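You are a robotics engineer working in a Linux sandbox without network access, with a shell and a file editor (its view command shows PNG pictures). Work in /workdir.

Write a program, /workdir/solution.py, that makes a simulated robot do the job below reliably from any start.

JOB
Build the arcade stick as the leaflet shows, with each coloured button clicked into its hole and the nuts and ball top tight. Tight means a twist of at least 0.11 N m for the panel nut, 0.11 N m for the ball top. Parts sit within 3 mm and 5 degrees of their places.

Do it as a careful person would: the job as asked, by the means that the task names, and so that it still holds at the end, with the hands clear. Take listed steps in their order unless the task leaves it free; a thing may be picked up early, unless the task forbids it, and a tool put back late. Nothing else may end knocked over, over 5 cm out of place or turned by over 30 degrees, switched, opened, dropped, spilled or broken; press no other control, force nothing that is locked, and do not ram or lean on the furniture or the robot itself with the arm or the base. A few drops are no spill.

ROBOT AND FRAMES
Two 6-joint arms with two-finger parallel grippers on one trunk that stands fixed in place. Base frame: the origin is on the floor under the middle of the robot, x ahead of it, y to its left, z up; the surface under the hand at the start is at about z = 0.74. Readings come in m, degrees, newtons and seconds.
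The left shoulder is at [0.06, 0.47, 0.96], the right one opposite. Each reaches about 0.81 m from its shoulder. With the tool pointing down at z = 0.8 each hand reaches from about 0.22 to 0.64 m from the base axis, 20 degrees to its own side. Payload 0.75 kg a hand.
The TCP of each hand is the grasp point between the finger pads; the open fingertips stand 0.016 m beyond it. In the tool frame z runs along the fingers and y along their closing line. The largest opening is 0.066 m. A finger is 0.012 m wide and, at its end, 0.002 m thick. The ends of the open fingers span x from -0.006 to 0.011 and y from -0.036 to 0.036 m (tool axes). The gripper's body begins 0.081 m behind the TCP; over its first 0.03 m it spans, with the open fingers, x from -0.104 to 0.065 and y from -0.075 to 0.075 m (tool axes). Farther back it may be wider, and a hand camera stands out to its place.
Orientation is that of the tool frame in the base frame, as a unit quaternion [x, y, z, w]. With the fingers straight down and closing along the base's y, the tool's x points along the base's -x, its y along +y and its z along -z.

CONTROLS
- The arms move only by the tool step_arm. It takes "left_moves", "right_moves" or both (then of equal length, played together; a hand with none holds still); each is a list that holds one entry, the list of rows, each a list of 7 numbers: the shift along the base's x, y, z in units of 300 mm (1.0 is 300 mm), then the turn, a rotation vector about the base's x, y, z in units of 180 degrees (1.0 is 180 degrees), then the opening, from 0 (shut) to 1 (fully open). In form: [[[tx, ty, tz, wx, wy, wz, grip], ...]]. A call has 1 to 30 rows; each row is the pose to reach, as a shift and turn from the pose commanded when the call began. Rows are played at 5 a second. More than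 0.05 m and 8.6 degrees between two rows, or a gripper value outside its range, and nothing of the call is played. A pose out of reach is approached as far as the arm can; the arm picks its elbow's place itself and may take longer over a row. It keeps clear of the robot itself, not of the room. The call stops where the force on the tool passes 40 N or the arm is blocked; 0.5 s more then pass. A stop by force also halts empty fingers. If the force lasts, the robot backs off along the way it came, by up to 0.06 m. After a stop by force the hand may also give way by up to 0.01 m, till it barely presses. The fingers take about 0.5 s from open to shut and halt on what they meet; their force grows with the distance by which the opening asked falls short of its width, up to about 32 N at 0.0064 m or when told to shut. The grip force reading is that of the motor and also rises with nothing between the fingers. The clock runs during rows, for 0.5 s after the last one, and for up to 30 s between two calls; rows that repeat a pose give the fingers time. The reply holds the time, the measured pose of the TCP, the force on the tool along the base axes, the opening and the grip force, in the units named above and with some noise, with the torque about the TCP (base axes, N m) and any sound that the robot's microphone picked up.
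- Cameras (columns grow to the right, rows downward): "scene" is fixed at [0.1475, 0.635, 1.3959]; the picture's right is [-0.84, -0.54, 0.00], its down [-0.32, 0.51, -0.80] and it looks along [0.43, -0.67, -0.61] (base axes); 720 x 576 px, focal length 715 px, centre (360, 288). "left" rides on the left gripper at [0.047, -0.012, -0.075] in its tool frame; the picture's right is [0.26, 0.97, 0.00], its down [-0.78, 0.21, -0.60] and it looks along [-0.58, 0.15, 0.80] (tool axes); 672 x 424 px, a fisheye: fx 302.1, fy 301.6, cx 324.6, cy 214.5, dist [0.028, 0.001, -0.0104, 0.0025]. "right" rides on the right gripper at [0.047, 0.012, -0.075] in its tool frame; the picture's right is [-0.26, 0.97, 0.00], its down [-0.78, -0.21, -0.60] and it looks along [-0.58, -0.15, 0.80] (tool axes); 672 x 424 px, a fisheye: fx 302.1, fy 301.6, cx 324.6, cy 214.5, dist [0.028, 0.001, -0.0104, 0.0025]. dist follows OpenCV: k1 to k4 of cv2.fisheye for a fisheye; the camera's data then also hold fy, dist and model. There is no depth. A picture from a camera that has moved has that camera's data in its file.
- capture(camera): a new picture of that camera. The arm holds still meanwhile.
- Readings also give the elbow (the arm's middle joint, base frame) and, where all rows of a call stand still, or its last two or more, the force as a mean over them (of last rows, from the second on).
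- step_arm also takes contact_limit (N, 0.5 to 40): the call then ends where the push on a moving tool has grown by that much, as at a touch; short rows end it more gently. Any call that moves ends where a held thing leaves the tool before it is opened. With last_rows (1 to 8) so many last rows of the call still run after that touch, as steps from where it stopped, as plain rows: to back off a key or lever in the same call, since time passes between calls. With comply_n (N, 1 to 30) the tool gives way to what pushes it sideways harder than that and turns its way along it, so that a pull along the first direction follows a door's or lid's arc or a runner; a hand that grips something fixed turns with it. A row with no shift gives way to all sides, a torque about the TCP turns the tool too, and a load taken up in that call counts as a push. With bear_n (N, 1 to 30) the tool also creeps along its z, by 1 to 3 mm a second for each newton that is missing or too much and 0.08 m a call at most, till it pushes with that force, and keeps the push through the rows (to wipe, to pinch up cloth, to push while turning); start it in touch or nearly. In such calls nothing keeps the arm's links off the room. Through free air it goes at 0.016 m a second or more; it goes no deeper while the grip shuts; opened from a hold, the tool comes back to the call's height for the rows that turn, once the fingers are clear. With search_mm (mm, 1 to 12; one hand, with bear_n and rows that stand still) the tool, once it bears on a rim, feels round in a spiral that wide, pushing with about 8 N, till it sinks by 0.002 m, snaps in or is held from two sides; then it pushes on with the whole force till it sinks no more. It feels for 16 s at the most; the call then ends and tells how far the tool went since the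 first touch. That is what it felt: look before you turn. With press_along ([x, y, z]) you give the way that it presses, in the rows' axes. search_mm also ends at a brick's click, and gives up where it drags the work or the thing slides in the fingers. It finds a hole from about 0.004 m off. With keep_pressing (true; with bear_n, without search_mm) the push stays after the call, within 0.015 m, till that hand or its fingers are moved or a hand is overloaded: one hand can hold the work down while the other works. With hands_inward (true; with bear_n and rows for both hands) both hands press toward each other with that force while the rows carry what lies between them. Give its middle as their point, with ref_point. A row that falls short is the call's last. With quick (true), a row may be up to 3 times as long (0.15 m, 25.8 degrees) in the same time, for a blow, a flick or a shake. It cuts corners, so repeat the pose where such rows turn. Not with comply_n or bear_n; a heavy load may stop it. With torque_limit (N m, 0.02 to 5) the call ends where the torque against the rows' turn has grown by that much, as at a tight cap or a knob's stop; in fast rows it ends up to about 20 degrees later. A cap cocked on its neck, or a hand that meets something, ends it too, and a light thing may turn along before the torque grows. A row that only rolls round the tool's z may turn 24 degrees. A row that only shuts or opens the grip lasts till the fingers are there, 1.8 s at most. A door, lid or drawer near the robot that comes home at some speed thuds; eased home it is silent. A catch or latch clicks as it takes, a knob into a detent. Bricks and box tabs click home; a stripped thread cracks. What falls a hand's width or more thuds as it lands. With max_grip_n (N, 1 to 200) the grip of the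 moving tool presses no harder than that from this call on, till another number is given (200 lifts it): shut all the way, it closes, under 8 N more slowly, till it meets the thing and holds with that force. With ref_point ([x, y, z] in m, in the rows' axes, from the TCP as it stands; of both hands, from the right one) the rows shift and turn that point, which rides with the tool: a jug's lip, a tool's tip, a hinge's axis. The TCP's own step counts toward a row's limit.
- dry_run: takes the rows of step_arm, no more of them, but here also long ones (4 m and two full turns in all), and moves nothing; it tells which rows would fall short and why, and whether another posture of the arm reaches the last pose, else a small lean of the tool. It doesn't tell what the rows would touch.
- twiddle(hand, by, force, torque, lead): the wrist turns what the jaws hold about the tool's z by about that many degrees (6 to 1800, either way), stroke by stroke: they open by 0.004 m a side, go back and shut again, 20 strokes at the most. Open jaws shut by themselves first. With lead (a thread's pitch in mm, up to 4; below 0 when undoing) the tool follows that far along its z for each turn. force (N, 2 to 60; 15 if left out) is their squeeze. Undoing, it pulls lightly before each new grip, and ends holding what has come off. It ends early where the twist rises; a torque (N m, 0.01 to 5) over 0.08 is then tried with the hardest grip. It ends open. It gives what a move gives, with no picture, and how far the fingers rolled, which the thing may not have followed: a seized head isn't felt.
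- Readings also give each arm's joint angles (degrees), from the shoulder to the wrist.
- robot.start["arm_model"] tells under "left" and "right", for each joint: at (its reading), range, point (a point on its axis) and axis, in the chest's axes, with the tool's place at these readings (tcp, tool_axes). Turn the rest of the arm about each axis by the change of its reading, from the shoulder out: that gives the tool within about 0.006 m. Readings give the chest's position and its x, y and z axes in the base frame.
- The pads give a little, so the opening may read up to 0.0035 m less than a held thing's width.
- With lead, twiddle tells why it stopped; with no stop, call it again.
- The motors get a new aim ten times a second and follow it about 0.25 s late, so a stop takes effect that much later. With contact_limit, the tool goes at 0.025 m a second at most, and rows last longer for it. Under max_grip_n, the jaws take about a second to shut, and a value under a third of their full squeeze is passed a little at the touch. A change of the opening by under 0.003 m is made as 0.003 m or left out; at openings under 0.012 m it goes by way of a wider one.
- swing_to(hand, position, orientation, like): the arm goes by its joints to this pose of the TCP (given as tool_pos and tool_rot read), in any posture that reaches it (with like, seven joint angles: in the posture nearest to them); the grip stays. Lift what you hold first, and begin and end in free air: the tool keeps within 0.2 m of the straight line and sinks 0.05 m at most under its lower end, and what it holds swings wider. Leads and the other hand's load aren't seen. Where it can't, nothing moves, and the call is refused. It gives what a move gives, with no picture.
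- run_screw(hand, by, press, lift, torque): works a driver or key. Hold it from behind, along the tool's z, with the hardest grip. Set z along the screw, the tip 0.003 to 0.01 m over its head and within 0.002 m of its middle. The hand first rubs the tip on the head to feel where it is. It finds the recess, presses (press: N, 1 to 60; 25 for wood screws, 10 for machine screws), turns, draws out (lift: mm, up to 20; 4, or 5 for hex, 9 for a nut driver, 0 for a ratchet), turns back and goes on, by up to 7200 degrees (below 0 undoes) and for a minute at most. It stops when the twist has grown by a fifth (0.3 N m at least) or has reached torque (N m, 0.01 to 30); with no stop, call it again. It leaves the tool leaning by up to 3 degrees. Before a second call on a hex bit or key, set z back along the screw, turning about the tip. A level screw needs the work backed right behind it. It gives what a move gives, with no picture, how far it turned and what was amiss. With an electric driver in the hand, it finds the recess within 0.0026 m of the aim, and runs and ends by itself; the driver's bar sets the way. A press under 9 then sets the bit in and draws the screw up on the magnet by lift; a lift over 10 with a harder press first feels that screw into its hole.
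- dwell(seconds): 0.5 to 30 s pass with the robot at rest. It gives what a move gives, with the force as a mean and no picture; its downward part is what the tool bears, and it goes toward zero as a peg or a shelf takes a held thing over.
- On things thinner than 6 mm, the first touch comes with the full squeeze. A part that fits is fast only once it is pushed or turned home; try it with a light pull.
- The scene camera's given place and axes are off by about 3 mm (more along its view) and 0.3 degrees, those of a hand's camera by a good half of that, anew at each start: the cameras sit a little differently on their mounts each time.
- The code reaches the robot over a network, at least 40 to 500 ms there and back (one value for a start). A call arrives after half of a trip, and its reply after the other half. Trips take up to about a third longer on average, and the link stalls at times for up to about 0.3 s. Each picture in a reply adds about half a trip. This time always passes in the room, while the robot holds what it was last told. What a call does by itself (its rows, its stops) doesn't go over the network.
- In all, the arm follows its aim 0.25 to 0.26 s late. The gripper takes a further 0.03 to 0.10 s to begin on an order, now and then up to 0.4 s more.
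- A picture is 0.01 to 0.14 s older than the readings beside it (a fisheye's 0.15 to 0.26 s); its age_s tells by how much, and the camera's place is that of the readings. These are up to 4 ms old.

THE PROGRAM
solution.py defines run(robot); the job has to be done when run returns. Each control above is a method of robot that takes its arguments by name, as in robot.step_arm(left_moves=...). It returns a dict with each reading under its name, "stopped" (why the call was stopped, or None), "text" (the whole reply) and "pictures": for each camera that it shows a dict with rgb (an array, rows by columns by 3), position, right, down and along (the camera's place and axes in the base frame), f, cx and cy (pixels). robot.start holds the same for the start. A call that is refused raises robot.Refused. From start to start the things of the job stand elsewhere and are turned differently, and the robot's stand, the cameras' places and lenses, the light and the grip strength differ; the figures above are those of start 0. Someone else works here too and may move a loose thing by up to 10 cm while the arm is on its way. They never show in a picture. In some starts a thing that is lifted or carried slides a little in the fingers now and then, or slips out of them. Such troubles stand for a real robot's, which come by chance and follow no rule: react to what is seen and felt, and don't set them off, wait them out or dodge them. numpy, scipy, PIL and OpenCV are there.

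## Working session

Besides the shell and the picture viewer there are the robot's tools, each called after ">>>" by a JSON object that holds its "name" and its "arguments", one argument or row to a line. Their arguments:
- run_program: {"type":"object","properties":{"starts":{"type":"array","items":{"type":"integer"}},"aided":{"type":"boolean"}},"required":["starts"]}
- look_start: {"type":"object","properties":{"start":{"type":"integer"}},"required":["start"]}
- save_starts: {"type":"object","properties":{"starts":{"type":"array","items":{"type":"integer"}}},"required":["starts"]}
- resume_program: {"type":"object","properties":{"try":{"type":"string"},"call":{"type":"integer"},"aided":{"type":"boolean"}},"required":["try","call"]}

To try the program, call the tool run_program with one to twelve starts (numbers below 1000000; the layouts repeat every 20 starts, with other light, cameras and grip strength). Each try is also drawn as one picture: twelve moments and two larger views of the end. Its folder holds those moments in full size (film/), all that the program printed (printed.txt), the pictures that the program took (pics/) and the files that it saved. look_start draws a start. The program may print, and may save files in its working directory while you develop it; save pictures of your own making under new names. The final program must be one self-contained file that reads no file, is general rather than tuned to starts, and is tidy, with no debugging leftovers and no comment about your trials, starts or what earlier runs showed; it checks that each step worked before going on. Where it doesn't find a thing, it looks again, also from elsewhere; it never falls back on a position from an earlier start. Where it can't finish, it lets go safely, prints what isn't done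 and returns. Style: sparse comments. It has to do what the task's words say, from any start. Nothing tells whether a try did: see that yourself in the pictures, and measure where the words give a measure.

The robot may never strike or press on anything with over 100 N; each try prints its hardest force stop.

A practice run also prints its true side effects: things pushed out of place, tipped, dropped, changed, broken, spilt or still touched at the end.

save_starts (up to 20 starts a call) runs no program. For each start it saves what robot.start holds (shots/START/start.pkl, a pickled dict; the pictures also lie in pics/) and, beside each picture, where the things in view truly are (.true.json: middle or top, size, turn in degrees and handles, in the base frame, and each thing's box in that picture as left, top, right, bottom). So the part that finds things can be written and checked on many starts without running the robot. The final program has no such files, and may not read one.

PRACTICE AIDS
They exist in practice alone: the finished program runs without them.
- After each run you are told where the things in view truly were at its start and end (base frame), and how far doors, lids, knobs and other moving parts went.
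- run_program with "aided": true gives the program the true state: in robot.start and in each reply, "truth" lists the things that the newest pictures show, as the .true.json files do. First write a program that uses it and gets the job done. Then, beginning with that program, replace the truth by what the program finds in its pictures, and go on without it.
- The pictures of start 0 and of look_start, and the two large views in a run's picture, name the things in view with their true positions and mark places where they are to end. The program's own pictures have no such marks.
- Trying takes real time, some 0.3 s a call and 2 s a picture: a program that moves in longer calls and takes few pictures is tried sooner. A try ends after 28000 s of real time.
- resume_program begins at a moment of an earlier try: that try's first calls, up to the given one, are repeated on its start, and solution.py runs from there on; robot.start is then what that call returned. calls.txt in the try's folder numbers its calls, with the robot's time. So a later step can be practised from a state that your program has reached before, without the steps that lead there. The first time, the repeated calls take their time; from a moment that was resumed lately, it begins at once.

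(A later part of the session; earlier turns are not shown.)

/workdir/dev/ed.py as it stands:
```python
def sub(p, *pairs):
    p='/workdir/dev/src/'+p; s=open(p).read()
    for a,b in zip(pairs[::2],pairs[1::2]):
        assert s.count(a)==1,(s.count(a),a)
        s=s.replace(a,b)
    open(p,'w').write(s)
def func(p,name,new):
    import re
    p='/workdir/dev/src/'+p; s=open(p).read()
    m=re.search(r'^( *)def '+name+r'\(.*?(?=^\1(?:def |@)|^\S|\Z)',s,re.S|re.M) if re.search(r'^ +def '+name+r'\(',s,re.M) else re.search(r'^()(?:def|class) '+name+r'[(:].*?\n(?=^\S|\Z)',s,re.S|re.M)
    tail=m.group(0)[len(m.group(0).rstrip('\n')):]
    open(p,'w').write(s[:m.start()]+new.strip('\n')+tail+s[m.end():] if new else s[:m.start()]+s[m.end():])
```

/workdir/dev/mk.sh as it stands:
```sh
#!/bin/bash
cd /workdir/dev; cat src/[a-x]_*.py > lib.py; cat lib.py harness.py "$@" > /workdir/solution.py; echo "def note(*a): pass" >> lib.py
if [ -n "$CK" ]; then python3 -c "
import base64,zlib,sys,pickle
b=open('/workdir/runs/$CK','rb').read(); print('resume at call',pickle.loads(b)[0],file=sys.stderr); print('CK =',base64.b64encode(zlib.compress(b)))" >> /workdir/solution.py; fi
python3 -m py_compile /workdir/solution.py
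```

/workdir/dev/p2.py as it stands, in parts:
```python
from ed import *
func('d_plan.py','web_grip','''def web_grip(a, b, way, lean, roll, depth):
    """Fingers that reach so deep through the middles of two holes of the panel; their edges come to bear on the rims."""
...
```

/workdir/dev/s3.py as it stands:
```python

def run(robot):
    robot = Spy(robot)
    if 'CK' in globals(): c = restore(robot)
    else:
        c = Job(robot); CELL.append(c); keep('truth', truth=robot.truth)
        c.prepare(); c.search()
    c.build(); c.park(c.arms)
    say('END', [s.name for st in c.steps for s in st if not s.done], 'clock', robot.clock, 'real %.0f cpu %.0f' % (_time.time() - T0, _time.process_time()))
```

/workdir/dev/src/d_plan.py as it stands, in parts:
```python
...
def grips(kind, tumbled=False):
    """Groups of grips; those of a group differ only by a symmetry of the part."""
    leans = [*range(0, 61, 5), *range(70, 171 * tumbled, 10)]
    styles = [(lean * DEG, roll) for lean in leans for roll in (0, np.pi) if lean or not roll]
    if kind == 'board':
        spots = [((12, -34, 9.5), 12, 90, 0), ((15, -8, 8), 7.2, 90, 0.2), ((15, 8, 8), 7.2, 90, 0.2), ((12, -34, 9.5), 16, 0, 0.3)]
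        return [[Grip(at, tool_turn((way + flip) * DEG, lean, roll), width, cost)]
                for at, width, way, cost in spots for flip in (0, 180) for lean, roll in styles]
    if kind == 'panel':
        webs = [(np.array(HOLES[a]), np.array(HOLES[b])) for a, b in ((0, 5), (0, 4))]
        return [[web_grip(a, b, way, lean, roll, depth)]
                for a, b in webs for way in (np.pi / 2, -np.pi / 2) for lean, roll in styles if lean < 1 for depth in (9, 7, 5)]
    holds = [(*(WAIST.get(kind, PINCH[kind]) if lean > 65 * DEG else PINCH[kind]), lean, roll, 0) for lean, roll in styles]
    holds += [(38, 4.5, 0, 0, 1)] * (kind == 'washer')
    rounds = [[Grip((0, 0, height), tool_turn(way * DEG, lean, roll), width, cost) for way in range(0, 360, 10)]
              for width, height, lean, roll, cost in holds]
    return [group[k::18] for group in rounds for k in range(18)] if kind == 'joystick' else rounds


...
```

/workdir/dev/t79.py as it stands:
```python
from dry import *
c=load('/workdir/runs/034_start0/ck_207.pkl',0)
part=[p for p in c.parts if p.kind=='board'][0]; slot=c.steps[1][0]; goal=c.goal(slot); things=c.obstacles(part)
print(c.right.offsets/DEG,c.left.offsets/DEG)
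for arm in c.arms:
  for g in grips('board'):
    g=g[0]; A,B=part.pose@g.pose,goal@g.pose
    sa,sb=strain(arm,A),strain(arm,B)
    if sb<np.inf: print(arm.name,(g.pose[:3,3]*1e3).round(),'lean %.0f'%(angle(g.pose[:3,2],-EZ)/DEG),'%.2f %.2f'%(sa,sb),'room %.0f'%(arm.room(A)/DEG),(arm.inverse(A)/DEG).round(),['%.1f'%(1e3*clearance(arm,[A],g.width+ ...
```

```bash
cd /workdir/dev; cat src/a_geom.py; cat src/e_find.py
```

```text
"""Builds the arcade stick. Poses are in the base frame; the kit's own measures are from the floor under the case's middle."""
import collections
import contextlib
import copy
import functools
import itertools

import cv2
import numpy as np
from scipy import ndimage
from scipy.linalg import block_diag
from scipy.spatial.transform import Rotation

MM = 1e-3
DEG = np.pi / 180
EX, EY, EZ = np.eye(3)
norm = np.linalg.norm


class Trouble(Exception):
    """A step did not work out."""


def rot(v):
    return cv2.Rodrigues(np.asarray(v, float))[0]


def rotvec(R):
    return Rotation.from_matrix(R).as_rotvec()


def unit(v):
    return v / np.maximum(norm(v, axis=-1, keepdims=True), 1e-12)


def frame(p=(0, 0, 0), R=np.eye(3)):
    T = np.eye(4)
    T[:3, :3], T[:3, 3] = R, p
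    return T


def inv(T):
    return frame(-T[:3, :3].T @ T[:3, 3], T[:3, :3].T)


def apply(T, P):
    return np.asarray(P) @ T[:3, :3].T + T[:3, 3]


def moved(T, d, pivot=None):
    """T shifted by d[:3] and turned by d[3:] about the pivot, its own origin if none is given."""
    pivot = T[:3, 3] if pivot is None else pivot
    R = rot(d[3:])
    return frame(pivot + d[:3] + R @ (T[:3, 3] - pivot), R @ T[:3, :3])


def shifted(T, v):
    return frame(T[:3, 3] + v, T[:3, :3])


def gap(A, B):
    return np.r_[A[:3, 3] - B[:3, 3], rotvec(A[:3, :3] @ B[:3, :3].T)]


def angle(a, b):
    return np.arccos(np.clip(unit(a) @ unit(b), -1, 1))


def wrap(a, period=2 * np.pi):
    return (a + period / 2) % period - period / 2


def heading(v):
    return np.arctan2(v[1], v[0])


def level(a):
    return np.array([np.cos(a), np.sin(a), 0.0])


def spread(shift, turn):
    """Covariance of a pose from its deviations in mm and degrees."""
    return np.diag(np.r_[np.broadcast_to(shift, 3) * MM, np.broadcast_to(turn, 3) * DEG] ** 2 + 1e-12)


class View:
    """A picture with its lens and its camera's pose."""

    GAIN = 30000

    def __init__(self, picture, pose):
        self.rgb, self.pose = picture['rgb'], pose
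        self.focal = np.array([picture['f'], picture.get('fy', picture['f'])])
        self.centre = np.array([picture['cx'], picture['cy']])
        self.dist = picture['dist'] if picture.get('model') == 'fisheye' else None
        smooth = cv2.GaussianBlur(self.rgb.astype(np.float32) / 255, (0, 0), 0.8) ** 0.8
        self.slopes = [cv2.Sobel(smooth, cv2.CV_32F, k, 1 - k, scale=self.GAIN / 8).astype(np.int16) for k in (1, 0)]
        self.free = np.zeros(self.rgb.shape[:2], bool)
        self.free[3:-3, 3:-3] = True
        if self.dist is not None:
            v, u = np.indices(self.free.shape)
            self.free &= np.hypot(u - self.centre[0], v - self.centre[1]) < 325
        self.maps = {}

    @property
    def eye(self):
        return self.pose[:3, 3]

    def bend(self, t):
        (k1, k2, k3, k4), s = self.dist, t * t
        return 1 + s * (k1 + s * (k2 + s * (k3 + s * k4)))

    def project(self, P):
        q = (np.asarray(P) - self.eye) @ self.pose[:3, :3]
        if self.dist is None:
            return q[..., :2] / np.maximum(q[..., 2:], 1e-3) * self.focal + self.centre
        r = np.sqrt(q[..., 0] ** 2 + q[..., 1] ** 2 + 1e-18)
        t = np.arctan2(r, q[..., 2])
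        return q[..., :2] * (t * self.bend(np.minimum(t, 1.4)) / r)[..., None] * self.focal + self.centre

    def ray(self, uv):
        m = (np.asarray(uv, float) - self.centre) / self.focal
        if self.dist is None:
            return unit(np.concatenate([m, np.ones_like(m[..., :1])], -1)) @ self.pose[:3, :3].T
        t = bent = norm(m, axis=-1, keepdims=True)
        for _ in range(5):
            t = bent / self.bend(t)
        return np.concatenate([unit(m) * np.sin(t), np.cos(t)], -1) @ self.pose[:3, :3].T

    def hit(self, uv, z):
        d = self.ray(uv)
        return self.eye + d * ((z - self.eye[2]) / d[..., 2:])

    def shows(self, uv):
        h, w = self.free.shape
        i = np.round(uv).astype(int)
        return self.free[np.clip(i[..., 1], 0, h - 1), np.clip(i[..., 0], 0, w - 1)]

    @staticmethod
    def sample(image, uv):
        grid = uv.reshape(-1, uv.shape[-2], 2).astype(np.float32)
        return cv2.remap(image, grid, None, cv2.INTER_LINEAR).reshape(uv.shape[:-1] + image.shape[2:])

    def normals(self, P, T):
        uv = self.project(P)
        t = unit(self.project(P + T * 1e-4) - uv)
        return uv, np.stack([t[..., 1], -t[..., 0]], -1)

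    def flow(self, P, pivot):
        """How the points move in the picture as their body shifts and turns about the pivot."""
        steps = [np.broadcast_to(e, P.shape) for e in np.eye(3)] + [np.cross(e, P - pivot) for e in np.eye(3)]
        return np.moveaxis(self.project(P + 1e-5 * np.array(steps)) - self.project(P), 0, -1) / 1e-5

    def edge_field(self):
        """For each pixel: how clear an edge it is on, and twice the angle of that edge's normal."""
        gx, gy = (g.astype(np.float32) / self.GAIN for g in self.slopes)
        xx, yy, xy = (np.einsum('ijk,ijk->ij', a, b) for a, b in ((gx, gx), (gy, gy), (gx, gy)))
        return np.clip((np.sqrt(xx + yy) - 0.008) / 0.045, 0, 1) * self.free, np.arctan2(2 * xy, xx - yy)

    def edge_maps(self, blur):
        """For eight directions, how much edge there is around each pixel; at half the size for a wide blur."""
        if blur not in self.maps:
            size, way = self.edge_field()
            maps = [size * np.square(np.square(np.maximum(np.cos(way - np.float32(k * np.pi / 4)), 0))) for k in range(8)]
            if blur >= 2:
                maps = [cv2.resize(m, None, fx=0.5, fy=0.5, interpolation=cv2.INTER_AREA) for m in maps]
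            maps = np.array([cv2.GaussianBlur(m, (0, 0), blur / 2 if blur >= 2 else blur) for m in maps])
            self.maps[blur] = (maps - 0.7 * maps.mean(0)).astype(np.float16)
        return self.maps[blur]

    def edge_score(self, uv, n, blur):
        """How well edges with these normals show at these pixels."""
        maps = self.edge_maps(blur)
        i = (uv + 0.5).astype(np.int32) >> int(blur >= 2)
        way = np.round(np.arctan2(n[..., 1], n[..., 0]) / (np.pi / 8)).astype(int) % 8
        return maps[way, np.clip(i[..., 1], 0, maps.shape[1] - 1), np.clip(i[..., 0], 0, maps.shape[2] - 1)].astype(np.float32)

    def peaks(self, uv, n, reach):
        """Along each normal, at every half pixel: the exact place of an edge there, and its strength."""
        o = np.arange(-reach - 0.5, reach + 0.51, 0.5)
        line = uv[:, None] + o[:, None] * n[:, None]
        gx, gy = (self.sample(g, line) / self.GAIN for g in self.slopes)
        nx, ny = n[:, 0, None, None], n[:, 1, None, None]
        across, along = norm(gx * nx + gy * ny, axis=2), norm(gx * ny - gy * nx, axis=2)
        a, b, c = across[:, :-2], across[:, 1:-1], across[:, 2:]
        peak = (b >= a) & (b > c) & (b > 1.5 * along[:, 1:-1]) & (b > 0.01)
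        return o[1:-1] + peak * 0.25 * (a - c) / np.minimum(a - 2 * b + c, -1e-9), peak * b

    def find_edges(self, uv, n, reach):
        """Distance to the likeliest edge along each normal, and its weight."""
        off, size = self.peaks(uv, n, reach)
        best = np.arange(len(uv)), (np.sqrt(np.minimum(size, 0.12)) * np.exp(-0.5 * (off / (0.6 * reach)) ** 2)).argmax(1)
        return off[best], np.minimum(size[best] / 0.04, 1)


class Shape:
    """Edges, round sides and solid blocks of a body. Sizes are given in mm."""

    step = 1.2

    def __init__(self):
        self.P, self.T, self.W = np.zeros((0, 3)), np.zeros((0, 3)), np.zeros(0)
        self.boxes, self.drums, self.sides, self.balls = [], [], [], []

    def add(self, P, T, weight):
        self.P, self.T = np.vstack([self.P, P * MM]), np.vstack([self.T, np.broadcast_to(T, P.shape)])
        self.W = np.r_[self.W, np.full(len(P), weight)]

    def line(self, a, b, weight=1.0):
        a, b = np.array(a, float), np.array(b, float)
        n = max(2, int(norm(b - a) / self.step))
        self.add(a + (b - a) * ((np.arange(n) + 0.5) / n)[:, None], unit(b - a), weight)

    def loop(self, corners, z, weight=1.0):
        for a, b in zip(corners, corners[1:] + corners[:1]):
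            self.line((*a, z), (*b, z), weight)

    def circle(self, centre, r, weight=1.0, start=0.0, span=2 * np.pi):
        n = max(int(1.6 * span), int(r * span / self.step))
        a = start + span * (np.arange(n) + 0.5) / n
        self.add(np.array(centre) + r * np.c_[np.cos(a), np.sin(a), 0 * a], np.c_[-np.sin(a), np.cos(a), 0 * a], weight)

    def outline(self, x, y, z, r=0.0, weight=1.0):
        for k in range(2):
            self.line((x[k], y[0] + r, z), (x[k], y[1] - r, z), weight)
            self.line((x[0] + r, y[k], z), (x[1] - r, y[k], z), weight)
        if r > 2:
            for k, c in enumerate([(x[1] - r, y[1] - r), (x[0] + r, y[1] - r), (x[0] + r, y[0] + r), (x[1] - r, y[0] + r)]):
                self.circle((*c, z), r, weight, k * np.pi / 2, np.pi / 2)

    def solid(self, x, y, z):
        self.boxes.append(np.sort(np.array([x, y, z], float)).T * MM)

    def box(self, x, y, z, weight=1.0):
        self.solid(x, y, z)
        for h in z:
            self.outline(x, y, h, 0, weight)
        for c in itertools.product(x, y):
            self.line((*c, z[0]), (*c, z[1]), weight)

    def drum(self, r, z, at=(0, 0), rims=(1.0, 1.0), weight=1.0):
        self.drums.append(np.array([*at, r, *z]) * MM)
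        if weight:
            self.sides.append((self.drums[-1], weight))
        for h, w in zip(z, rims):
            if w:
                self.circle((*at, h), r, w)

    def bounds(self):
        corners = self.boxes + [[(x - r, y - r, z0), (x + r, y + r, z1)] for x, y, r, z0, z1 in self.drums]
        corners = np.vstack(corners + [[centre - r, centre + r] for centre, r in self.balls])
        return corners.min(0), corners.max(0)

    def edges(self, eye):
        """Points, tangents and weights of the edges, with the outlines of round parts as the eye sees them."""
        P, T, W = [self.P], [self.T], [self.W]
        for (x, y, r, z0, z1), weight in self.sides:
            d = eye[:2] - (x, y)
            if norm(d) > 1.2 * r:
                n = max(1, int((z1 - z0) / MM / self.step))
                for a in heading(d) + np.array([-1, 1]) * np.arccos(r / norm(d)):
                    P.append(r * level(a) + np.c_[np.full(n, x), np.full(n, y), z0 + (z1 - z0) * (np.arange(n) + 0.5) / n])
                    T.append(np.tile(EZ, (n, 1)))
                    W.append(np.full(n, weight))
        for centre, r in self.balls:
            d = eye - centre
            e1 = unit(np.cross(d, (0.3, 0.5, 0.1)))
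            e2, a, k = np.cross(unit(d), e1), np.arange(90)[:, None] * np.pi / 45, r * r / (d @ d)
            P.append(centre + k * d + r * np.sqrt(1 - k) * (np.cos(a) * e1 + np.sin(a) * e2))
            T.append(np.cos(a) * e2 - np.sin(a) * e1)
            W.append(np.ones(90))
        return np.vstack(P), np.vstack(T), np.concatenate(W)

    def hides(self, P, eye, grow=-0.3 * MM):
        """Which points lie behind the solids."""
        d = (eye - P)[:, None] + 1e-12
        hidden = np.zeros(len(P), bool)
        if self.boxes:
            B = np.array(self.boxes)
            a, b = (B[:, 0] - grow - P[:, None]) / d, (B[:, 1] + grow - P[:, None]) / d
            hidden |= (np.maximum(np.minimum(a, b).max(2), 0) < np.minimum(np.maximum(a, b).min(2), 1)).any(1)
        if self.drums:
            x, y, r, z0, z1 = np.array(self.drums).T
            px, py, dd = P[:, :1] - x, P[:, 1:2] - y, (d[..., :2] ** 2).sum(2)
            mid = -(px * d[..., 0] + py * d[..., 1]) / dd
            half = np.sqrt(np.maximum(mid ** 2 - (px ** 2 + py ** 2 - (r + grow) ** 2) / dd, 0))
            a, b = (z0 - grow - P[:, 2:]) / d[..., 2], (z1 + grow - P[:, 2:]) / d[..., 2]
            first = np.maximum(np.maximum(np.minimum(a, b), mid - half), 0)
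            hidden |= (first < np.minimum(np.minimum(np.maximum(a, b), mid + half), 1)).any(1)
        for centre, r in self.balls:
            t = np.clip(((centre - P) * d[:, 0]).sum(1) / (d[:, 0] ** 2).sum(1), 0, 1)
            hidden |= norm(P + t[:, None] * d[:, 0] - centre, axis=1) < r + grow
        return hidden

    def skin(self):
        """Some points on the outside."""
        P = np.vstack([self.edges(eye)[0] for eye in np.eye(3)])
        return P[::max(1, len(P) // 250)]

    def distance(self, P):
        """Distance of each point from the solids, below zero inside."""
        best = np.full(len(P), 1.0)
        parts = []
        if self.boxes:
            B = np.array(self.boxes)
            parts.append(np.maximum(B[:, 0] - P[:, None], P[:, None] - B[:, 1]))
        if self.drums:
            x, y, r, z0, z1 = np.array(self.drums).T
            parts.append(np.stack([np.hypot(P[:, :1] - x, P[:, 1:2] - y) - r, np.maximum(z0 - P[:, 2:], P[:, 2:] - z1)], -1))
        for out in parts:
            best = np.minimum(best, (norm(np.maximum(out, 0), axis=2) + np.minimum(out.max(2), 0)).min(1))
        for centre, r in self.balls:
            best = np.minimum(best, norm(P - centre, axis=1) - r)
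        return best


class Thing:
    def __init__(self, kind, shape, pose, colour=None):
        self.kind, self.shape, self.pose, self.colour = kind, shape, pose, colour
        self.fitted = self.checked = False

    @property
    def at(self):
        return self.pose[:3, 3]

    @property
    def axis(self):
        return self.pose[:3, 2]

    @property
    def name(self):
        return f'{self.colour} button' if self.kind == 'button' else self.kind

    @property
    def tilt(self):
        return angle(self.axis, EZ)

    @property
    def middle(self):
        return apply(self.pose, sum(self.shape.bounds) / 2)

    @property
    def size(self):
        return (self.shape.bounds[1] - self.shape.bounds[0]).max()

    def distance(self, P):
        return self.shape.distance(apply(inv(self.pose), P))

    def hides(self, P, eye, grow):
        back = inv(self.pose)
        return self.shape.hides(apply(back, P), apply(back, eye), grow)

    def put(self, pose):
        other = copy.copy(self)
        other.pose = pose
        return other


def seen_edges(view, things, others=()):
    """The edges of the things that neither they, the others nor the fingers hide."""
    parts = []
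    for thing in things:
        P, T, W = thing.shape.edges(apply(inv(thing.pose), view.eye))
        parts.append((apply(thing.pose, P), T @ thing.pose[:3, :3].T, W))
    P, T, W = (np.concatenate(x) for x in zip(*parts))
    uv = view.project(P)
    length = np.cumsum(np.minimum(norm(view.project(P + T * Shape.step * MM) - uv, axis=1) / 4, 1))
    keep = np.nonzero(view.shows(uv) & (np.diff(np.floor(length), prepend=0) > 0))[0]
    for group, grow in ((things, -0.3 * MM), (others, 0.7 * MM)):
        for thing in group:
            keep = keep[~thing.hides(P[keep], view.eye, grow)]
    return P[keep], T[keep], W[keep]


class Fit:
    """The motion d about a pivot that lays model edges on those of the pictures; each picture may slip by `slack` pixels."""

    def __init__(self, views, sets, pivot, cov, d, reaches, slack=1e-3):
        self.pivot, slips = pivot, np.eye(len(views))
        prior, x = block_diag(np.linalg.inv(cov), np.eye(2 * len(views)) / slack ** 2), np.r_[d, np.zeros(2 * len(views))]
        for reach in reaches:
            motion, rows = moved(np.eye(4), x[:6], pivot), []
            for view, (P, T, W), own in zip(views, sets, slips):
                P = apply(motion, P)
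                uv, n = view.normals(P, T @ motion[:3, :3].T)
                off, w = view.find_edges(uv + own @ x[6:].reshape(-1, 2), n, reach)
                rows.append((np.c_[np.einsum('ij,ijk->ik', n, view.flow(P, pivot + x[:3])), np.kron(own, n)], off, w * W, W))
            J, off, w, W = (np.concatenate(column) for column in zip(*rows))
            step = 0 * x
            for scale in (0.5, 0.35, 0.3):
                soft = w / (1 + ((off - J @ step) / (scale * reach)) ** 2) ** 2
                info = (J.T * soft) @ J
                step = np.linalg.solve(info + prior, (J.T * soft) @ off - prior @ x)
            x = x + step
        self.d, self.info, self.cov, self.count = x[:6], info[:6, :6], np.linalg.inv(info + prior)[:6, :6], W.sum()
        self.matched = (w * np.exp(-((off - J @ step) / 0.9) ** 2)).sum()
        self.share = self.matched / self.count
        self.merit = self.matched - 0.5 * x @ prior @ x
        self.unbiased = self.d + np.linalg.solve(self.info + np.linalg.inv(spread(30, 10)), prior[:6] @ x)


def guesses(views, sets, pivot, cov, count):
    """The likeliest motions on a grid over the directions in which the picture is most in doubt."""
    sizes, axes = np.linalg.eigh(cov)
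    root = axes * np.sqrt(np.maximum(sizes, 0))
    thin = max(1, sum(len(s[0]) for s in sets) // 350)
    data = [(view, *view.normals(P[::thin], T[::thin]), view.flow(P[::thin], pivot), W[::thin])
            for view, (P, T, W) in zip(views, sets)]
    A = np.vstack([np.einsum('ij,ijk->ik', n, flow) for _, _, n, flow, _ in data]) @ root
    _, pixels, ways = np.linalg.svd(A / np.sqrt(len(A)), full_matrices=False)
    for step in (1.5, 2.5, 4.0, 6.0):
        halves = (2.7 * pixels[:4] / step + 0.5).astype(int)
        if np.prod(2 * halves + 1) < 9000:
            break
    grid = np.stack(np.meshgrid(*[np.arange(-h, h + 1) for h in halves], indexing='ij'), -1) * step / pixels[:4]
    D = grid @ ways[:4] @ root.T
    score = sum(view.edge_score(uv + (D @ flow.reshape(-1, 6).T).reshape(D.shape[:-1] + (-1, 2)), n, max(1.5, 0.8 * step)) @ W
                for view, uv, n, flow, W in data)
    score = score * np.exp(-0.015 * (grid ** 2).sum(-1))
    peak = score == ndimage.maximum_filter(score, 3)
    return D[peak][np.argsort(-score[peak])[:count]], step


def rivals(views, sets, pivot, cov, d, count=160, reach=16):
    """The best of many quick fits that start from around d."""
    motion, prior, rows = moved(np.eye(4), d, pivot), np.linalg.inv(cov), []
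    thin = max(1, sum(len(s[0]) for s in sets) // 300)
    for view, (P, T, W) in zip(views, sets):
        P = apply(motion, P[::thin])
        uv, n = view.normals(P, T[::thin] @ motion[:3, :3].T)
        rows.append((np.einsum('ij,ijk->ik', n, view.flow(P, pivot + d[:3])), *view.peaks(uv, n, reach), thin * W[::thin]))
    J, off, size, W = (np.concatenate(x) for x in zip(*rows))
    size, outer, points = np.minimum(size / 0.04, 1), (J[:, :, None] * J[:, None]).reshape(-1, 36), np.arange(len(J))
    root = np.linalg.cholesky(np.linalg.inv(J.T @ J / len(J) / 5 ** 2 + prior))
    D = np.random.default_rng(0).normal(size=(count, 6)) @ root.T
    for blur in (2.5, 1.7, 1.1, 0.7):
        mass, pull = (ndimage.gaussian_filter1d(x, 2 * blur, mode='constant') * 5 * blur for x in (size, size * off))
        pull = pull / (mass + 1e-9)
        for _ in range(3):
            at = points, np.clip(np.round(2 * (D @ J.T + reach)).astype(int), 0, 4 * reach)
            w = W * np.minimum(mass[at], 1)
            D = np.linalg.solve((w @ outer).reshape(-1, 6, 6) + prior, ((w * pull[at]) @ J - prior @ d)[..., None])[..., 0]
    merit = w.sum(1) - 0.5 * (((d + D) @ prior) * (d + D)).sum(1)
    best = []
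    for k in np.argsort(-merit)[:30]:
        if all(np.abs(J @ (D[k] - other)).max() > 2 for other in best):
            best.append(D[k])
    return d + np.array(best[:3])


def align(views, things, cov, others=(), pivot=None, tries=3):
    """Fits things, as one rigid body, to the pictures; None where too little of them is in view."""
    pivot = things[0].at if pivot is None else pivot

    def edges(d):
        there = [t.put(moved(t.pose, d, pivot)) for t in things]
        back = inv(moved(np.eye(4), d, pivot))
        found = [(v, seen_edges(v, there, others)) for v in views]
        found = [(v, (apply(back, P), T @ back[:3, :3].T, W)) for v, (P, T, W) in found if len(P) > 5]
        return tuple(zip(*found)) if sum(len(s[0]) for _, s in found) > 15 else None

    def best_of(starts, reaches):
        return max((Fit(*data, pivot, cov, d, reaches) for d in starts), key=lambda f: f.merit)

    data = edges(np.zeros(6))
    if data is None:
        return None
    starts, step = guesses(*data, pivot, cov, tries)
    best = best_of(starts, (2 * step + 1, step + 2, 3, 2))
    for _ in range(3):
        data = edges(best.d)
        if data is None:
            return None
        last = Fit(*data, pivot, cov, best.d, (3, 2, 2))
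        best = best_of(rivals(*data, pivot, cov, last.d), (3, 2, 2))
        if best.merit < 1.02 * last.merit:
            return max(best, last, key=lambda f: f.merit)
    return best


def scan(views, things, offsets, blur, count):
    """How well the things' edges show when they are shifted by each offset, and how much edge is in view."""
    score, weight = np.zeros(len(offsets)), 0.0
    for view in views:
        P, T, W = seen_edges(view, things)
        thin = max(1, len(P) // count)
        if len(P) > 3:
            P, T, W = P[::thin], T[::thin], W[::thin] * thin
            score += view.edge_score(view.project(P + offsets[:, None]), view.normals(P, T)[1], blur) @ W
            weight += W.sum()
    return score, weight


TINTS = {'button': ('red', 'yellow', 'blue', 'white'), 'ball': ('red',), 'nut': ('white', 'black'), 'sleeve': ('black',)}
TILTS = {'button': range(0, 181, 18), 'nut': range(0, 181, 18), 'sleeve': (0, 30, 60, 75, 90), 'washer': (0, 15, 30), 'ball': (0,),
         'joystick': (0, 15, 32, 70, 95, 120), 'board': (0, 15), 'panel': (0, 8)}


def grid(*axes):
    return np.stack(np.meshgrid(*axes, indexing='ij'), -1).reshape(-1, len(axes))


def scene_view(picture):
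    return View(picture, frame(picture['position'], np.transpose([picture['right'], picture['down'], picture['along']])))


def find_kit(view):
    """The pose of the case on its mat, from the scene camera; None if it does not show."""
    kit = [Thing('fixed', shape, frame()) for shape in (case_shape(), bench_shape())]
    offsets = grid(*[np.arange(-0.08, 0.08, 0.005)] * 2, [0])
    found = []
    for x, y, yaw in itertools.product((0.42, 0.58), (-0.16, 0, 0.16), np.arange(-30, 31, 3) * DEG):
        pose = frame((x, y, 0), rot(EZ * yaw))
        score = scan([view], [t.put(pose) for t in kit], offsets, 3, 150)[0]
        found.append((score.max(), shifted(pose, offsets[score.argmax()])))
    pose = max(found, key=lambda f: f[0])[1]
    fit = align([view], [t.put(pose) for t in kit], spread((5, 5, 3), (0.3, 0.3, 2)), pivot=pose[:3, 3] + MAT * EZ)
    if not fit or fit.share < 0.25:
        return None
    pose = moved(pose, fit.d, fit.pivot)
    return frame(apply(pose, MAT * EZ) * (1, 1, 0), rot(EZ * heading(pose[:3, 0])))


def ground(P, things):
    """The height of the highest level block under each point."""
    z = np.full(len(P), TABLE)
    for thing in things:
        Q = apply(inv(thing.pose), P)[:, :2]
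        drums = [((x - r, y - r), (x + r, y + r, top)) for x, y, r, _, top in thing.shape.drums]
        for low, high in thing.shape.boxes + drums if thing.axis[2] > 0.99 else ():
            z = np.maximum(z, ((Q > low[:2]) & (Q < high[:2])).all(1) * (high[2] + thing.at[2]))
    return z


def resting(thing, things):
    """The thing, raised or lowered till it rests on the others."""
    P = apply(thing.pose, thing.shape.skin)
    return thing.put(shifted(thing.pose, (ground(P, things) - P[:, 2]).max() * EZ))


def blobs(views, known, P):
    """The places on the grid P where the views agree on a clump of edges that the known things do not explain."""
    shape, P = P.shape[:2], P.reshape(-1, 3).copy()
    P[:, 2] = ground(P, [t for t in known if t.kind in ('case', 'bench', 'panel')]) + 0.012
    total, count = np.zeros((2, len(P)))
    for view in views:
        size, way = view.edge_field()
        for u, v in np.round(view.project(seen_edges(view, [t for t in known if len(t.shape.P) or t.shape.balls])[0])).astype(int):
            size[max(v - 3, 0):v + 4, max(u - 3, 0):u + 4] = 0
        plain, c, s = (cv2.GaussianBlur(size * k, (0, 0), 9) for k in (1, np.cos(way), np.sin(way)))
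        uv = view.project(P)
        seen = view.shows(uv) & (norm(P - view.eye, axis=1) < view.focal[0] / 700)
        total += seen * np.log(view.sample(plain - np.hypot(c, s), uv.reshape(*shape, 2)).ravel() + 0.01)
        count += seen
    value = ndimage.gaussian_filter((np.exp(total / np.maximum(count, 1)) * (count > 1)).reshape(shape), 1.5)
    peaks = np.nonzero(((value == ndimage.maximum_filter(value, 5)) & (value > 0.04)).ravel())[0]
    return P[peaks[np.argsort(-value.ravel()[peaks])]]


def best_views(views, place, size, known, count=4):
    """The views that show the place best, from different sides."""
    P = place + size * grid((-0.4, 0, 0.4), (-0.4, 0, 0.4), (0, 0.4))
    worth = []
    for view in views:
        seen = view.shows(view.project(P))
        for thing in known:
            seen &= ~thing.hides(P, view.eye, -2 * MM) | (thing.distance(P) < 0)
        worth.append(seen.mean() ** 2 / max(norm(place - view.eye) * 300 / view.focal[0], 0.15) ** 1.5)
    worth, chosen = np.array(worth), []
    while len(chosen) < count and worth.max() > 1.0:
        chosen.append(views[worth.argmax()])
        worth *= [1 - np.exp(-(angle(v.eye - place, chosen[-1].eye - place) / (20 * DEG)) ** 2) * (0.7 + 0.3 * (v is chosen[-1])) for v in views]
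    return chosen


def turns(kind, tilts):
    """Orientations of a part, spread evenly over these tilts in degrees."""
    spins = {'joystick': range(0, 180, 15), 'board': range(0, 360, 12), 'panel': range(0, 360, 4)}.get(kind, (0,))
    return [rot(level(way) * tilt * DEG) @ rot(EZ * spin * DEG) for tilt in tilts for spin in spins
            for way in np.linspace(0, 2 * np.pi, max(1, round(20 * np.sin(tilt * DEG))), endpoint=False)]


def tint(P, views, known):
    """The name of the colour that the pictures show at these points."""
    pixels = []
    for view in views:
        uv = view.project(P)
        seen = view.shows(uv)
        for thing in known:
            seen &= ~thing.hides(P, view.eye, MM)
        white = np.percentile(view.rgb[::8, ::8][view.free[::8, ::8]], 80, axis=0)
        pixels.append(view.sample(view.rgb, uv[None])[0][seen] / white)
    r, g, b = np.vstack(pixels).T
    shares = {'red': r > 1.6 * np.maximum(g, b) + 0.05, 'yellow': (g > 1.5 * b + 0.05) & (r > 0.8 * g) & (r < 1.6 * g), 'blue': b > 1.5 * r + 0.08}
    shares = {name: mask.sum() / (len(r) + 1) for name, mask in shares.items()}
    name = max(shares, key=shares.get)
    return name if shares[name] > 0.35 else 'black' if (r + g + b < 0.9).sum() > 0.6 * len(r) else 'white'


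def polish(part, views, known, cov):
    """A copy of the part, fitted to the pictures and with its colour; None if it cannot be what they show."""
    near = [t for t in known if t.kind != 'room' and t.distance(part.middle[None])[0] < part.size + 0.05]
    for reaches in ((5, 4, 3), (3, 2, 2)) if part.size < 0.05 else ((9, 7, 5), (5, 4, 3), (3, 2, 2)):
        sets = [seen_edges(view, [part], near) for view in views]
        shown = [(view, edges) for view, edges in zip(views, sets) if len(edges[0]) > 5]
        if not shown:
            return None
        fit = Fit(*zip(*shown), part.middle, cov, np.zeros(6), reaches, slack=1.5)
        part = part.put(moved(part.pose, fit.d, fit.pivot))
    part.merit, part.share = fit.matched - 0.35 * fit.count, fit.matched / (fit.count + 10)
    if part.kind in TINTS:
        part.colour = tint(part.middle + 0.7 * (apply(part.pose, part.shape.skin) - part.middle), views, near)
    return part if part.colour in TINTS.get(part.kind, [None]) else None


def hunt(kind, place, views, known, tilts):
    """The part of this kind that fits the pictures best near the place, or None."""
    part = Thing(kind, SHAPES[kind], frame())
    small = part.size < 0.05
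    step, reach = (3 * MM, 5) if small else (6 * MM, round(0.4 * part.size / (6 * MM)))
    side = step * np.arange(-reach, reach + 1)
    offsets = grid(side, side, (-0.01, -0.005, 0, 0.005) if small else (-0.007, 0.002))
    floor = [t for t in known if t.kind in ('case', 'bench', 'panel')]
    found = []
    for R in turns(kind, tilts):
        guess = resting(part.put(frame(place - R @ part.middle, R)), floor)
        score, weight = scan(views, [guess], offsets, 2 if small else 4, 40 if small else 60)
        found.append((score.max() / np.sqrt(weight + 1), guess.put(shifted(guess.pose, offsets[score.argmax()]))))
    found = sorted(found, key=lambda f: -f[0])[:8]
    fits = [polish(guess, views, known, spread(0.7 * step / MM, (6, 6, 5) if max(tilts) else (3, 3, 5))) for _, guess in found]
    return max(filter(None, fits), key=lambda p: p.merit, default=None)


def recognise(kinds, place, views, known, tumbled):
    """The part, of one of these kinds, that explains best what the views show at the place; None if none does."""
    views = kinds and best_views(views, place, Thing(None, SHAPES[kinds[0]], frame()).size, known)
    if len(views) < 2:
        return None
    colour = tint(place + grid(*[(-0.005, 0, 0.005)] * 3), views, [])
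    kinds = [kind for kind in kinds if colour in ('black', 'white') or colour in TINTS.get(kind, [colour])]
    fits = [hunt(kind, place, views, known, TILTS[kind] if tumbled else (0,)) for kind in kinds]
    note('blob', place, colour, fits)
    return max(filter(None, fits), key=lambda p: p.merit, default=None)


def overlap(a, b):
    return min(a.distance(apply(b.pose, b.shape.skin)).min(), b.distance(apply(a.pose, a.shape.skin)).min(), a.distance(b.middle[None])[0]) < -3 * MM
```

```bash
cd /workdir/dev; ./mk.sh common.py s3.py; python3 t79.py; cat harness.py; cat f.sh
```

```text
[-0.18  0.22 -1.12  2.1  -1.39 -0.95] [ 0.76 -0.04  0.64 -2.35  0.82 -4.62]
right [ 12. -37.  21.] lean 30 1.08 1.43 room 4 [ 46.  64.  42.  26.  54. -56.] [] [('case', '-2.6')]
right [ 12. -43.  18.] lean 30 1.04 1.33 room 5 [ 46.  63.  45.  26.  53. 123.] [] [('case', '-5.0')]
right [ 12. -38.  21.] lean 35 0.86 1.15 room 6 [ 45.  61.  49.  33.  48. -63.] [] [('case', '-4.3')]
right [ 12. -43.  18.] lean 35 0.89 1.12 room 7 [ 44.  61.  51.  34.  47. 115.] ['-0.4'] [('case', '-6.6'), ('button', '1.1')]
right [ 12. -39.  21.] lean 40 0.86 1.10 room 8 [ 44.  60.  55.  42.  44. -72.] [] [('case', '-6.9')]
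right [ 12. -44.  17.] lean 40 0.89 1.08 room 8 [ 43.  60.  56.  43.  43. 106.] ['-0.5', '-3.8'] [('case', '-8.1'), ('button', '-5.6')]
right [ 12. -40.  20.] lean 45 0.96 1.16 room 9 [ 43.  59.  59.  53.  41. -82.] [] [('case', '-10.4')]
right [ 12. -45.  16.] lean 45 0.98 1.15 room 9 [42. 59. 60. 54. 41. 96.] ['-2.1', '-4.4', '-11.0'] [('case', '-9.1'), ('bench', '-3.2'), ('button', '-3.1')]
right [ 12. -41.  20.] lean 50 1.12 1.30 room 9 [ 42.  59.  62.  63.  40. -93.] [] [('case', '-9.2'), ('button', '0.5')]
right [ 12. -45.  15.] lean 50 1.11 1.28 room 9 [41. 59. 63. 65. 40. 85.] ['-1.8', '-6.2', '-5.0'] [('case', '-9.9'), ('bench', '-6.0'), ('room', '-2.0'), ('button', '-1.5'), ('button', '-4.4')]
right [ 12. -42.  19.] lean 55 1.33 1.50 room 8 [  41.   59.   65.   74.   40. -104.] [] [('case', '-8.8'), ('button', '-5.3')]
right [ 12. -46.  14.] lean 55 1.29 1.46 room 8 [40. 60. 65. 75. 40. 75.] ['-2.5', '-6.2', '-19.8', '-2.3'] [('case', '-10.0'), ('bench', '-7.2'), ('room', '-15.5'), ('button', '-6.9'), ('button', '-8.3')]
right [ 12. -43.  18.] lean 60 1.56 1.74 room 7 [  40.   60.   67.   84.   42. -113.] ['-4.5'] [('case', '-9.2'), ('button', '-10.7')]
right [ 12. -46.  13.] lean 60 1.50 1.70 room 7 [40. 61. 67. 85. 42. 66.] ['-4.5', '-2.6', '-15.0', '-1.0'] [('case', '-10.0'), ('bench', '-3.7'), ('room', '-19.2'), ('button', '-5.0'), ('button', '-5.7')]
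right [ 11. -34.  22.] lean 20 inf 1.63 room -11 [ 57.  78.  12. -17.  80.  58.] [] [('case', '0.1')]
right [  5. -34.  20.] lean 20 inf 1.39 room -11 [  58.   78.   12.  -17.   80. -121.] [] [('case', '-0.2')]
right [ 10. -34.  22.] lean 25 inf 0.86 room -11 [ 59.  78.  12. -22.  77.  61.] [] [('case', '-0.2')]
right [  4. -34.  19.] lean 25 inf 0.85 room -11 [  59.   78.   12.  -22.   77. -119.] [] [('case', '0.0')]
right [  9. -34.  21.] lean 30 inf 0.65 room -6 [ 60.  74.  22. -27.  70.  66.] [] [('case', '-0.0')]
right [  3. -34.  18.] lean 30 inf 0.70 room -5 [  60.   72.   26.  -28.   68. -112.] [] [('case', '-0.9')]
right [  8. -34.  21.] lean 35 inf 0.65 room -2 [ 61.  70.  32. -34.  64.  73.] [] [('case', '-1.8')]
right [  3. -34.  18.] lean 35 inf 0.70 room -1 [  62.   69.   34.  -35.   63. -106.] [] [('case', '-0.2')]
right [  7. -34.  21.] lean 40 inf 0.74 room -0 [ 62.  68.  38. -41.  60.  79.] [] [('case', '0.0')]
right [  2. -34.  17.] lean 40 inf 0.77 room 0 [  63.   68.   40.  -42.   59. -100.] [] [('case', '0.0')]
right [  6. -34.  20.] lean 45 inf 0.88 room 1 [ 64.  67.  42. -48.  58.  86.] [] [('case', '0.0')]
right [  1. -34.  16.] lean 45 inf 0.89 room 1 [ 64.  67.  44. -49.  57. -93.] [] [('case', '0.0')]
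right [  5. -34.  20.] lean 50 inf 1.06 room 1 [ 65.  67.  45. -56.  57.  93.] [] [('case', '0.0')]
right [  1. -34.  15.] lean 50 inf 1.03 room 1 [ 65.  67.  46. -56.  56. -86.] [] [('case', '-0.3'), ('bench', '-6.0'), ('room', '-2.0')]
right [  4. -34.  19.] lean 55 inf 1.27 room 0 [ 66.  67.  48. -63.  57.  99.] [] [('case', '-1.6')]
right [  0. -34.  14.] lean 55 inf 1.21 room -0 [ 66.  68.  48. -64.  57. -80.] [] [('case', '-2.9'), ('bench', '-7.2'), ('room', '-15.5')]
right [  3. -34.  18.] lean 60 inf 1.50 room -1 [ 67.  68.  49. -70.  58. 105.] [] [('case', '-2.2'), ('button', '-0.6')]
right [  0. -34.  13.] lean 60 inf 1.42 room -1 [ 67.  69.  49. -70.  58. -74.] [] [('case', '-1.2'), ('bench', '1.7'), ('room', '-19.2'), ('button', '-0.1')]


import pickle as _pickle, sys as _sys, time as _time
LOG = []
_out = open('out.txt', 'w')
np.set_printoptions(precision=2, suppress=True, linewidth=220)
def say(*a):
    print(len(Spy.calls), *a, file=_out); _out.flush()
def keep(tag, **kw):
    kw = {k: (dict(rgb=v.rgb, pose=v.pose.copy(), focal=v.focal, centre=v.centre, dist=v.dist, free=np.packbits(v.free), tool=getattr(v, 'tool', None), width=getattr(v, 'width', None)) if isinstance(v, View) else copy.deepcopy(v)) for k, v in kw.items()}
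    _pickle.dump((tag, len(Spy.calls), kw), _log); _log.flush()
_log = open('log.pkl', 'wb')
def mmdeg(d): return np.r_[d[:3] * 1e3, d[3:] / DEG]
class Spy:
    calls = []
    def __init__(s, robot): s.robot = robot; s.start = robot.start; s.Refused = robot.Refused; s.truth = robot.start.get('truth'); s.clock = 0
    def __getattr__(s, name):
        def call(**kw):
            r = getattr(s.robot, name)(**kw); Spy.calls.append(name)
            if r.get('truth'): s.truth = r['truth']
            s.clock = r.get('clock', s.clock)
            extra = [l for l in r['text'].split('\n') if (l.split(':')[0] not in r or 'heard' in l) and 'joints allow' not in l]
            if name != 'capture' and (extra or r['stopped']): say('   >>', name, r['stopped'], extra)
            keep('call', name=name, kw=kw, reply={k: v for k, v in r.items() if k != 'pictures'})
            return r
        return call
#!/bin/bash
# f.sh run start from to [pattern to drop]
awk -v a=${3:-0} -v b=${4:-99999} '$1>=a && $1<=b' /workdir/runs/$(printf %03d $1)_start$2/out.txt | grep -vE "${5:-blob|found}" | sed -E 's/ sd \[[^]]*\]//; s/ +/ /g; s/\[ /[/g; s/ \]/]/g' | cut -c1-${W:-170}
```

```bash
cd /workdir/dev; python3 - <<'E'
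from ed import *
sub('d_plan.py',"spots = [((12, -34, 9.5), 12, 90, 0), ((15, -8, 8), 7.2, 90, 0.2), ((15, 8, 8), 7.2, 90, 0.2), ((12, -34, 9.5), 16, 0, 0.3)]",
"spots = [((12, -34, 9.5), 12, 90, 0), ((12, -30.5, 10), 12, 90, 0.1), ((12, -34, 10), 16, 0, 0.3),\n                 ((15, -8, 8), 7.2, 90, 0.2), ((15, 8, 8), 7.2, 90, 0.2)]")
E
./mk.sh common.py s3.py; python3 t79.py | cut -c1-170; python3 dry.py "[(34,0)]"
```

```text
[-0.18  0.22 -1.12  2.1  -1.39 -0.95] [ 0.76 -0.04  0.64 -2.35  0.82 -4.62]
right [ 12. -37.  21.] lean 30 1.08 1.43 room 4 [ 46.  64.  42.  26.  54. -56.] [] [('case', '-2.6')]
right [ 12. -43.  18.] lean 30 1.04 1.33 room 5 [ 46.  63.  45.  26.  53. 123.] [] [('case', '-5.0')]
right [ 12. -38.  21.] lean 35 0.86 1.15 room 6 [ 45.  61.  49.  33.  48. -63.] [] [('case', '-4.3')]
right [ 12. -43.  18.] lean 35 0.89 1.12 room 7 [ 44.  61.  51.  34.  47. 115.] ['-0.4'] [('case', '-6.6'), ('button', '1.1')]
right [ 12. -39.  21.] lean 40 0.86 1.10 room 8 [ 44.  60.  55.  42.  44. -72.] [] [('case', '-6.9')]
right [ 12. -44.  17.] lean 40 0.89 1.08 room 8 [ 43.  60.  56.  43.  43. 106.] ['-0.5', '-3.8'] [('case', '-8.1'), ('button', '-5.6')]
right [ 12. -40.  20.] lean 45 0.96 1.16 room 9 [ 43.  59.  59.  53.  41. -82.] [] [('case', '-10.4')]
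right [ 12. -45.  16.] lean 45 0.98 1.15 room 9 [42. 59. 60. 54. 41. 96.] ['-2.1', '-4.4', '-11.0'] [('case', '-9.1'), ('bench', '-3.2'), ('button', '-3.1')]
right [ 12. -41.  20.] lean 50 1.12 1.30 room 9 [ 42.  59.  62.  63.  40. -93.] [] [('case', '-9.2'), ('button', '0.5')]
right [ 12. -45.  15.] lean 50 1.11 1.28 room 9 [41. 59. 63. 65. 40. 85.] ['-1.8', '-6.2', '-5.0'] [('case', '-9.9'), ('bench', '-6.0'), ('room', '-2.0'), ('button', '-1.
right [ 12. -42.  19.] lean 55 1.33 1.50 room 8 [  41.   59.   65.   74.   40. -104.] [] [('case', '-8.8'), ('button', '-5.3')]
right [ 12. -46.  14.] lean 55 1.29 1.46 room 8 [40. 60. 65. 75. 40. 75.] ['-2.5', '-6.2', '-19.8', '-2.3'] [('case', '-10.0'), ('bench', '-7.2'), ('room', '-15.5'), ('bu
right [ 12. -43.  18.] lean 60 1.56 1.74 room 7 [  40.   60.   67.   84.   42. -113.] ['-4.5'] [('case', '-9.2'), ('button', '-10.7')]
right [ 12. -46.  13.] lean 60 1.50 1.70 room 7 [40. 61. 67. 85. 42. 66.] ['-4.5', '-2.6', '-15.0', '-1.0'] [('case', '-10.0'), ('bench', '-3.7'), ('room', '-19.2'), ('bu
right [ 12. -34.  22.] lean 30 1.21 1.58 room 3 [ 46.  65.  40.  25.  55. -55.] [] [('case', '0.6')]
right [ 12. -39.  19.] lean 30 1.14 1.45 room 4 [ 46.  64.  43.  26.  54. 124.] [] [('case', '-1.5')]
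right [ 12. -35.  22.] lean 35 0.92 1.23 room 6 [ 45.  62.  48.  33.  49. -63.] [] [('case', '-2.8')]
right [ 12. -40.  18.] lean 35 0.93 1.18 room 6 [ 45.  62.  50.  34.  48. 116.] ['-2.6'] [('case', '-3.9')]
right [ 12. -36.  21.] lean 40 0.89 1.14 room 7 [ 44.  61.  53.  42.  44. -71.] [] [('case', '-6.4')]
right [ 12. -41.  17.] lean 40 0.92 1.13 room 8 [ 44.  60.  55.  43.  44. 107.] ['0.0', '-4.9'] [('case', '-7.6'), ('button', '-2.2')]
right [ 12. -37.  21.] lean 45 0.98 1.19 room 8 [ 43.  60.  58.  52.  41. -81.] [] [('case', '-10.1')]
right [ 12. -41.  16.] lean 45 0.99 1.18 room 8 [43. 60. 59. 53. 41. 97.] ['-1.6', '-5.9', '-10.5'] [('case', '-11.5'), ('bench', '-2.7'), ('button', '-1.2')]
right [ 12. -38.  20.] lean 50 1.13 1.32 room 8 [ 42.  59.  61.  63.  40. -92.] [] [('case', '-12.7'), ('button', '1.0')]
right [ 12. -42.  15.] lean 50 1.13 1.30 room 8 [42. 60. 62. 64. 40. 86.] ['-2.3', '-5.7', '-4.5'] [('case', '-11.4'), ('bench', '-6.5'), ('room', '-1.5'), ('button', '-4
right [ 12. -39.  19.] lean 55 1.34 1.51 room 8 [  41.   60.   64.   74.   40. -103.] ['1.7'] [('case', '-11.8'), ('button', '-5.7')]
right [ 12. -42.  14.] lean 55 1.30 1.48 room 8 [41. 60. 64. 75. 40. 76.] ['-2.0', '-6.7', '-19.3', '1.2'] [('case', '-10.7'), ('bench', '-6.7'), ('room', '-15.0'), ('but
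right [ 12. -39.  19.] lean 60 1.57 1.76 room 7 [  40.   61.   66.   84.   42. -112.] ['-4.5', '1.1'] [('case', '-11.3'), ('button', '-9.2')]
right [ 12. -42.  13.] lean 60 1.51 1.72 room 7 [40. 61. 66. 84. 42. 67.] ['-4.5', '-2.1', '-15.5', '-3.1'] [('case', '-10.3'), ('bench', '-3.2'), ('room', '-19.7'), ('bu
right [ 11. -34.  22.] lean 20 inf 1.63 room -11 [ 57.  78.  12. -17.  80.  58.] [] [('case', '0.6')]
right [  5. -34.  20.] lean 20 inf 1.39 room -11 [  58.   78.   12.  -17.   80. -121.] [] [('case', '-0.2')]
right [ 10. -34.  22.] lean 25 inf 0.86 room -11 [ 59.  78.  12. -22.  77.  61.] [] [('case', '-0.2')]
right [  4. -34.  20.] lean 25 inf 0.85 room -11 [  59.   78.   12.  -22.   77. -119.] [] [('case', '0.0')]
right [  9. -34.  22.] lean 30 inf 0.65 room -6 [ 60.  74.  22. -27.  70.  66.] [] [('case', '-0.0')]
right [  3. -34.  19.] lean 30 inf 0.70 room -4 [  60.   72.   26.  -28.   68. -112.] [] [('case', '-0.4')]
right [  8. -34.  22.] lean 35 inf 0.65 room -2 [ 61.  70.  32. -34.  64.  73.] [] [('case', '-1.8')]
right [  3. -34.  18.] lean 35 inf 0.70 room -1 [  62.   69.   34.  -35.   63. -106.] [] [('case', '-0.2')]
right [  7. -34.  21.] lean 40 inf 0.74 room -0 [ 62.  68.  38. -41.  60.  79.] [] [('case', '0.0')]
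right [  2. -34.  17.] lean 40 inf 0.77 room 0 [  63.   68.   40.  -42.   59. -100.] [] [('case', '0.0')]
right [  6. -34.  21.] lean 45 inf 0.88 room 1 [ 64.  67.  43. -48.  58.  86.] [] [('case', '0.0')]
right [  1. -34.  16.] lean 45 inf 0.89 room 1 [ 64.  67.  44. -49.  57. -93.] [] [('case', '0.0')]
right [  5. -34.  20.] lean 50 inf 1.06 room 1 [ 65.  67.  46. -56.  57.  93.] [] [('case', '0.0')]
right [  1. -34.  15.] lean 50 inf 1.03 room 1 [ 65.  67.  46. -56.  56. -86.] [] [('case', '-0.0'), ('bench', '-6.5'), ('room', '-1.5')]
right [  4. -34.  19.] lean 55 inf 1.26 room 0 [ 66.  67.  48. -63.  57.  99.] [] [('case', '-1.1')]
right [  0. -34.  14.] lean 55 inf 1.21 room 0 [ 66.  68.  48. -64.  57. -80.] [] [('case', '-2.7'), ('bench', '-6.7'), ('room', '-15.0')]
right [  3. -34.  19.] lean 60 inf 1.50 room -1 [ 67.  68.  49. -70.  58. 105.] [] [('case', '-2.2'), ('button', '-0.5')]
right [  0. -34.  13.] lean 60 inf 1.42 room -1 [ 67.  69.  49. -70.  58. -74.] [] [('case', '-1.2'), ('bench', '1.2'), ('room', '-19.7'), ('button', '0.4')]

== 0
   joy[-229  -13]t12 l42 ;   boa[-149   91]t0 r30 ;   pan[-35 238]t0 l45 ;   nut[ -94 -185]t0 r15 > turn13 > sweep r10x150 ;   nut[-105 -286]t0 r45 > turn13 > sweep r40x50 ;   nut[-156 -264]t0 r55 > turn7 > sweep l10x130 ;   nut[-100 -381]t6 r7 > nut[-145  -20]t0 l40 > turn10 > sweep l40x40 ;   blu[  65 -291]t0 r50 ;   red[-112  -86]t0 r45 ;   yel[  11 -182]t0 r40 ;   whi[ -41 -182]t0 r35 ;   whi[-147 -386]t0 r40 ;   yel[-173 -311]t0 r40 ;   blu[  73 -366]t0 r30 ;   red[ -40 -236]t0 r25 ;   sle[  62 -233]t0 r60 ;   was[-167 -165]t0 r60 ;   bal[   5 -364]t0 r15 > bal[-145  -20]t0 l35 > turn13 > sweep l40x90 ;
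```

```bash
cd /workdir/dev; grep -E "SLOT|END" ../runs/034_start7/out.txt | tail -3 | cut -c1-200; nproc; free -m; df -h /workdir | tail -1; du -sh ../runs | tail -1; cat ed.py
```

```text
1601 SLOT ball [ 2. 70.] clock 3819.2 real 2717 cpu 180
1619 SLOT ball [ 2. 70.] clock 3865.2 real 2738 cpu 181
1637 END ['ball'] clock 3911.3 real 2759 cpu 183
2
               total        used        free      shared  buff/cache   available
Mem:            3984         363        3497          13         351        3620
Swap:              0           0           0
/dev/vda        252G  4.9G   77G   7% /
3.4G	../runs
def sub(p, *pairs):
    p='/workdir/dev/src/'+p; s=open(p).read()
    for a,b in zip(pairs[::2],pairs[1::2]):
        assert s.count(a)==1,(s.count(a),a)
        s=s.replace(a,b)
    open(p,'w').write(s)
def func(p,name,new):
    import re
    p='/workdir/dev/src/'+p; s=open(p).read()
    m=re.search(r'^( *)def '+name+r'\(.*?(?=^\1(?:def |@)|^\S|\Z)',s,re.S|re.M) if re.search(r'^ +def '+name+r'\(',s,re.M) else re.search(r'^()(?:def|class) '+name+r'[(:].*?\n(?=^\S|\Z)',s,re.S|re.M)
    tail=m.group(0)[len(m.group(0).rstrip('\n')):]
    open(p,'w').write(s[:m.start()]+new.strip('\n')+tail+s[m.end():] if new else s[:m.start()]+s[m.end():])
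```

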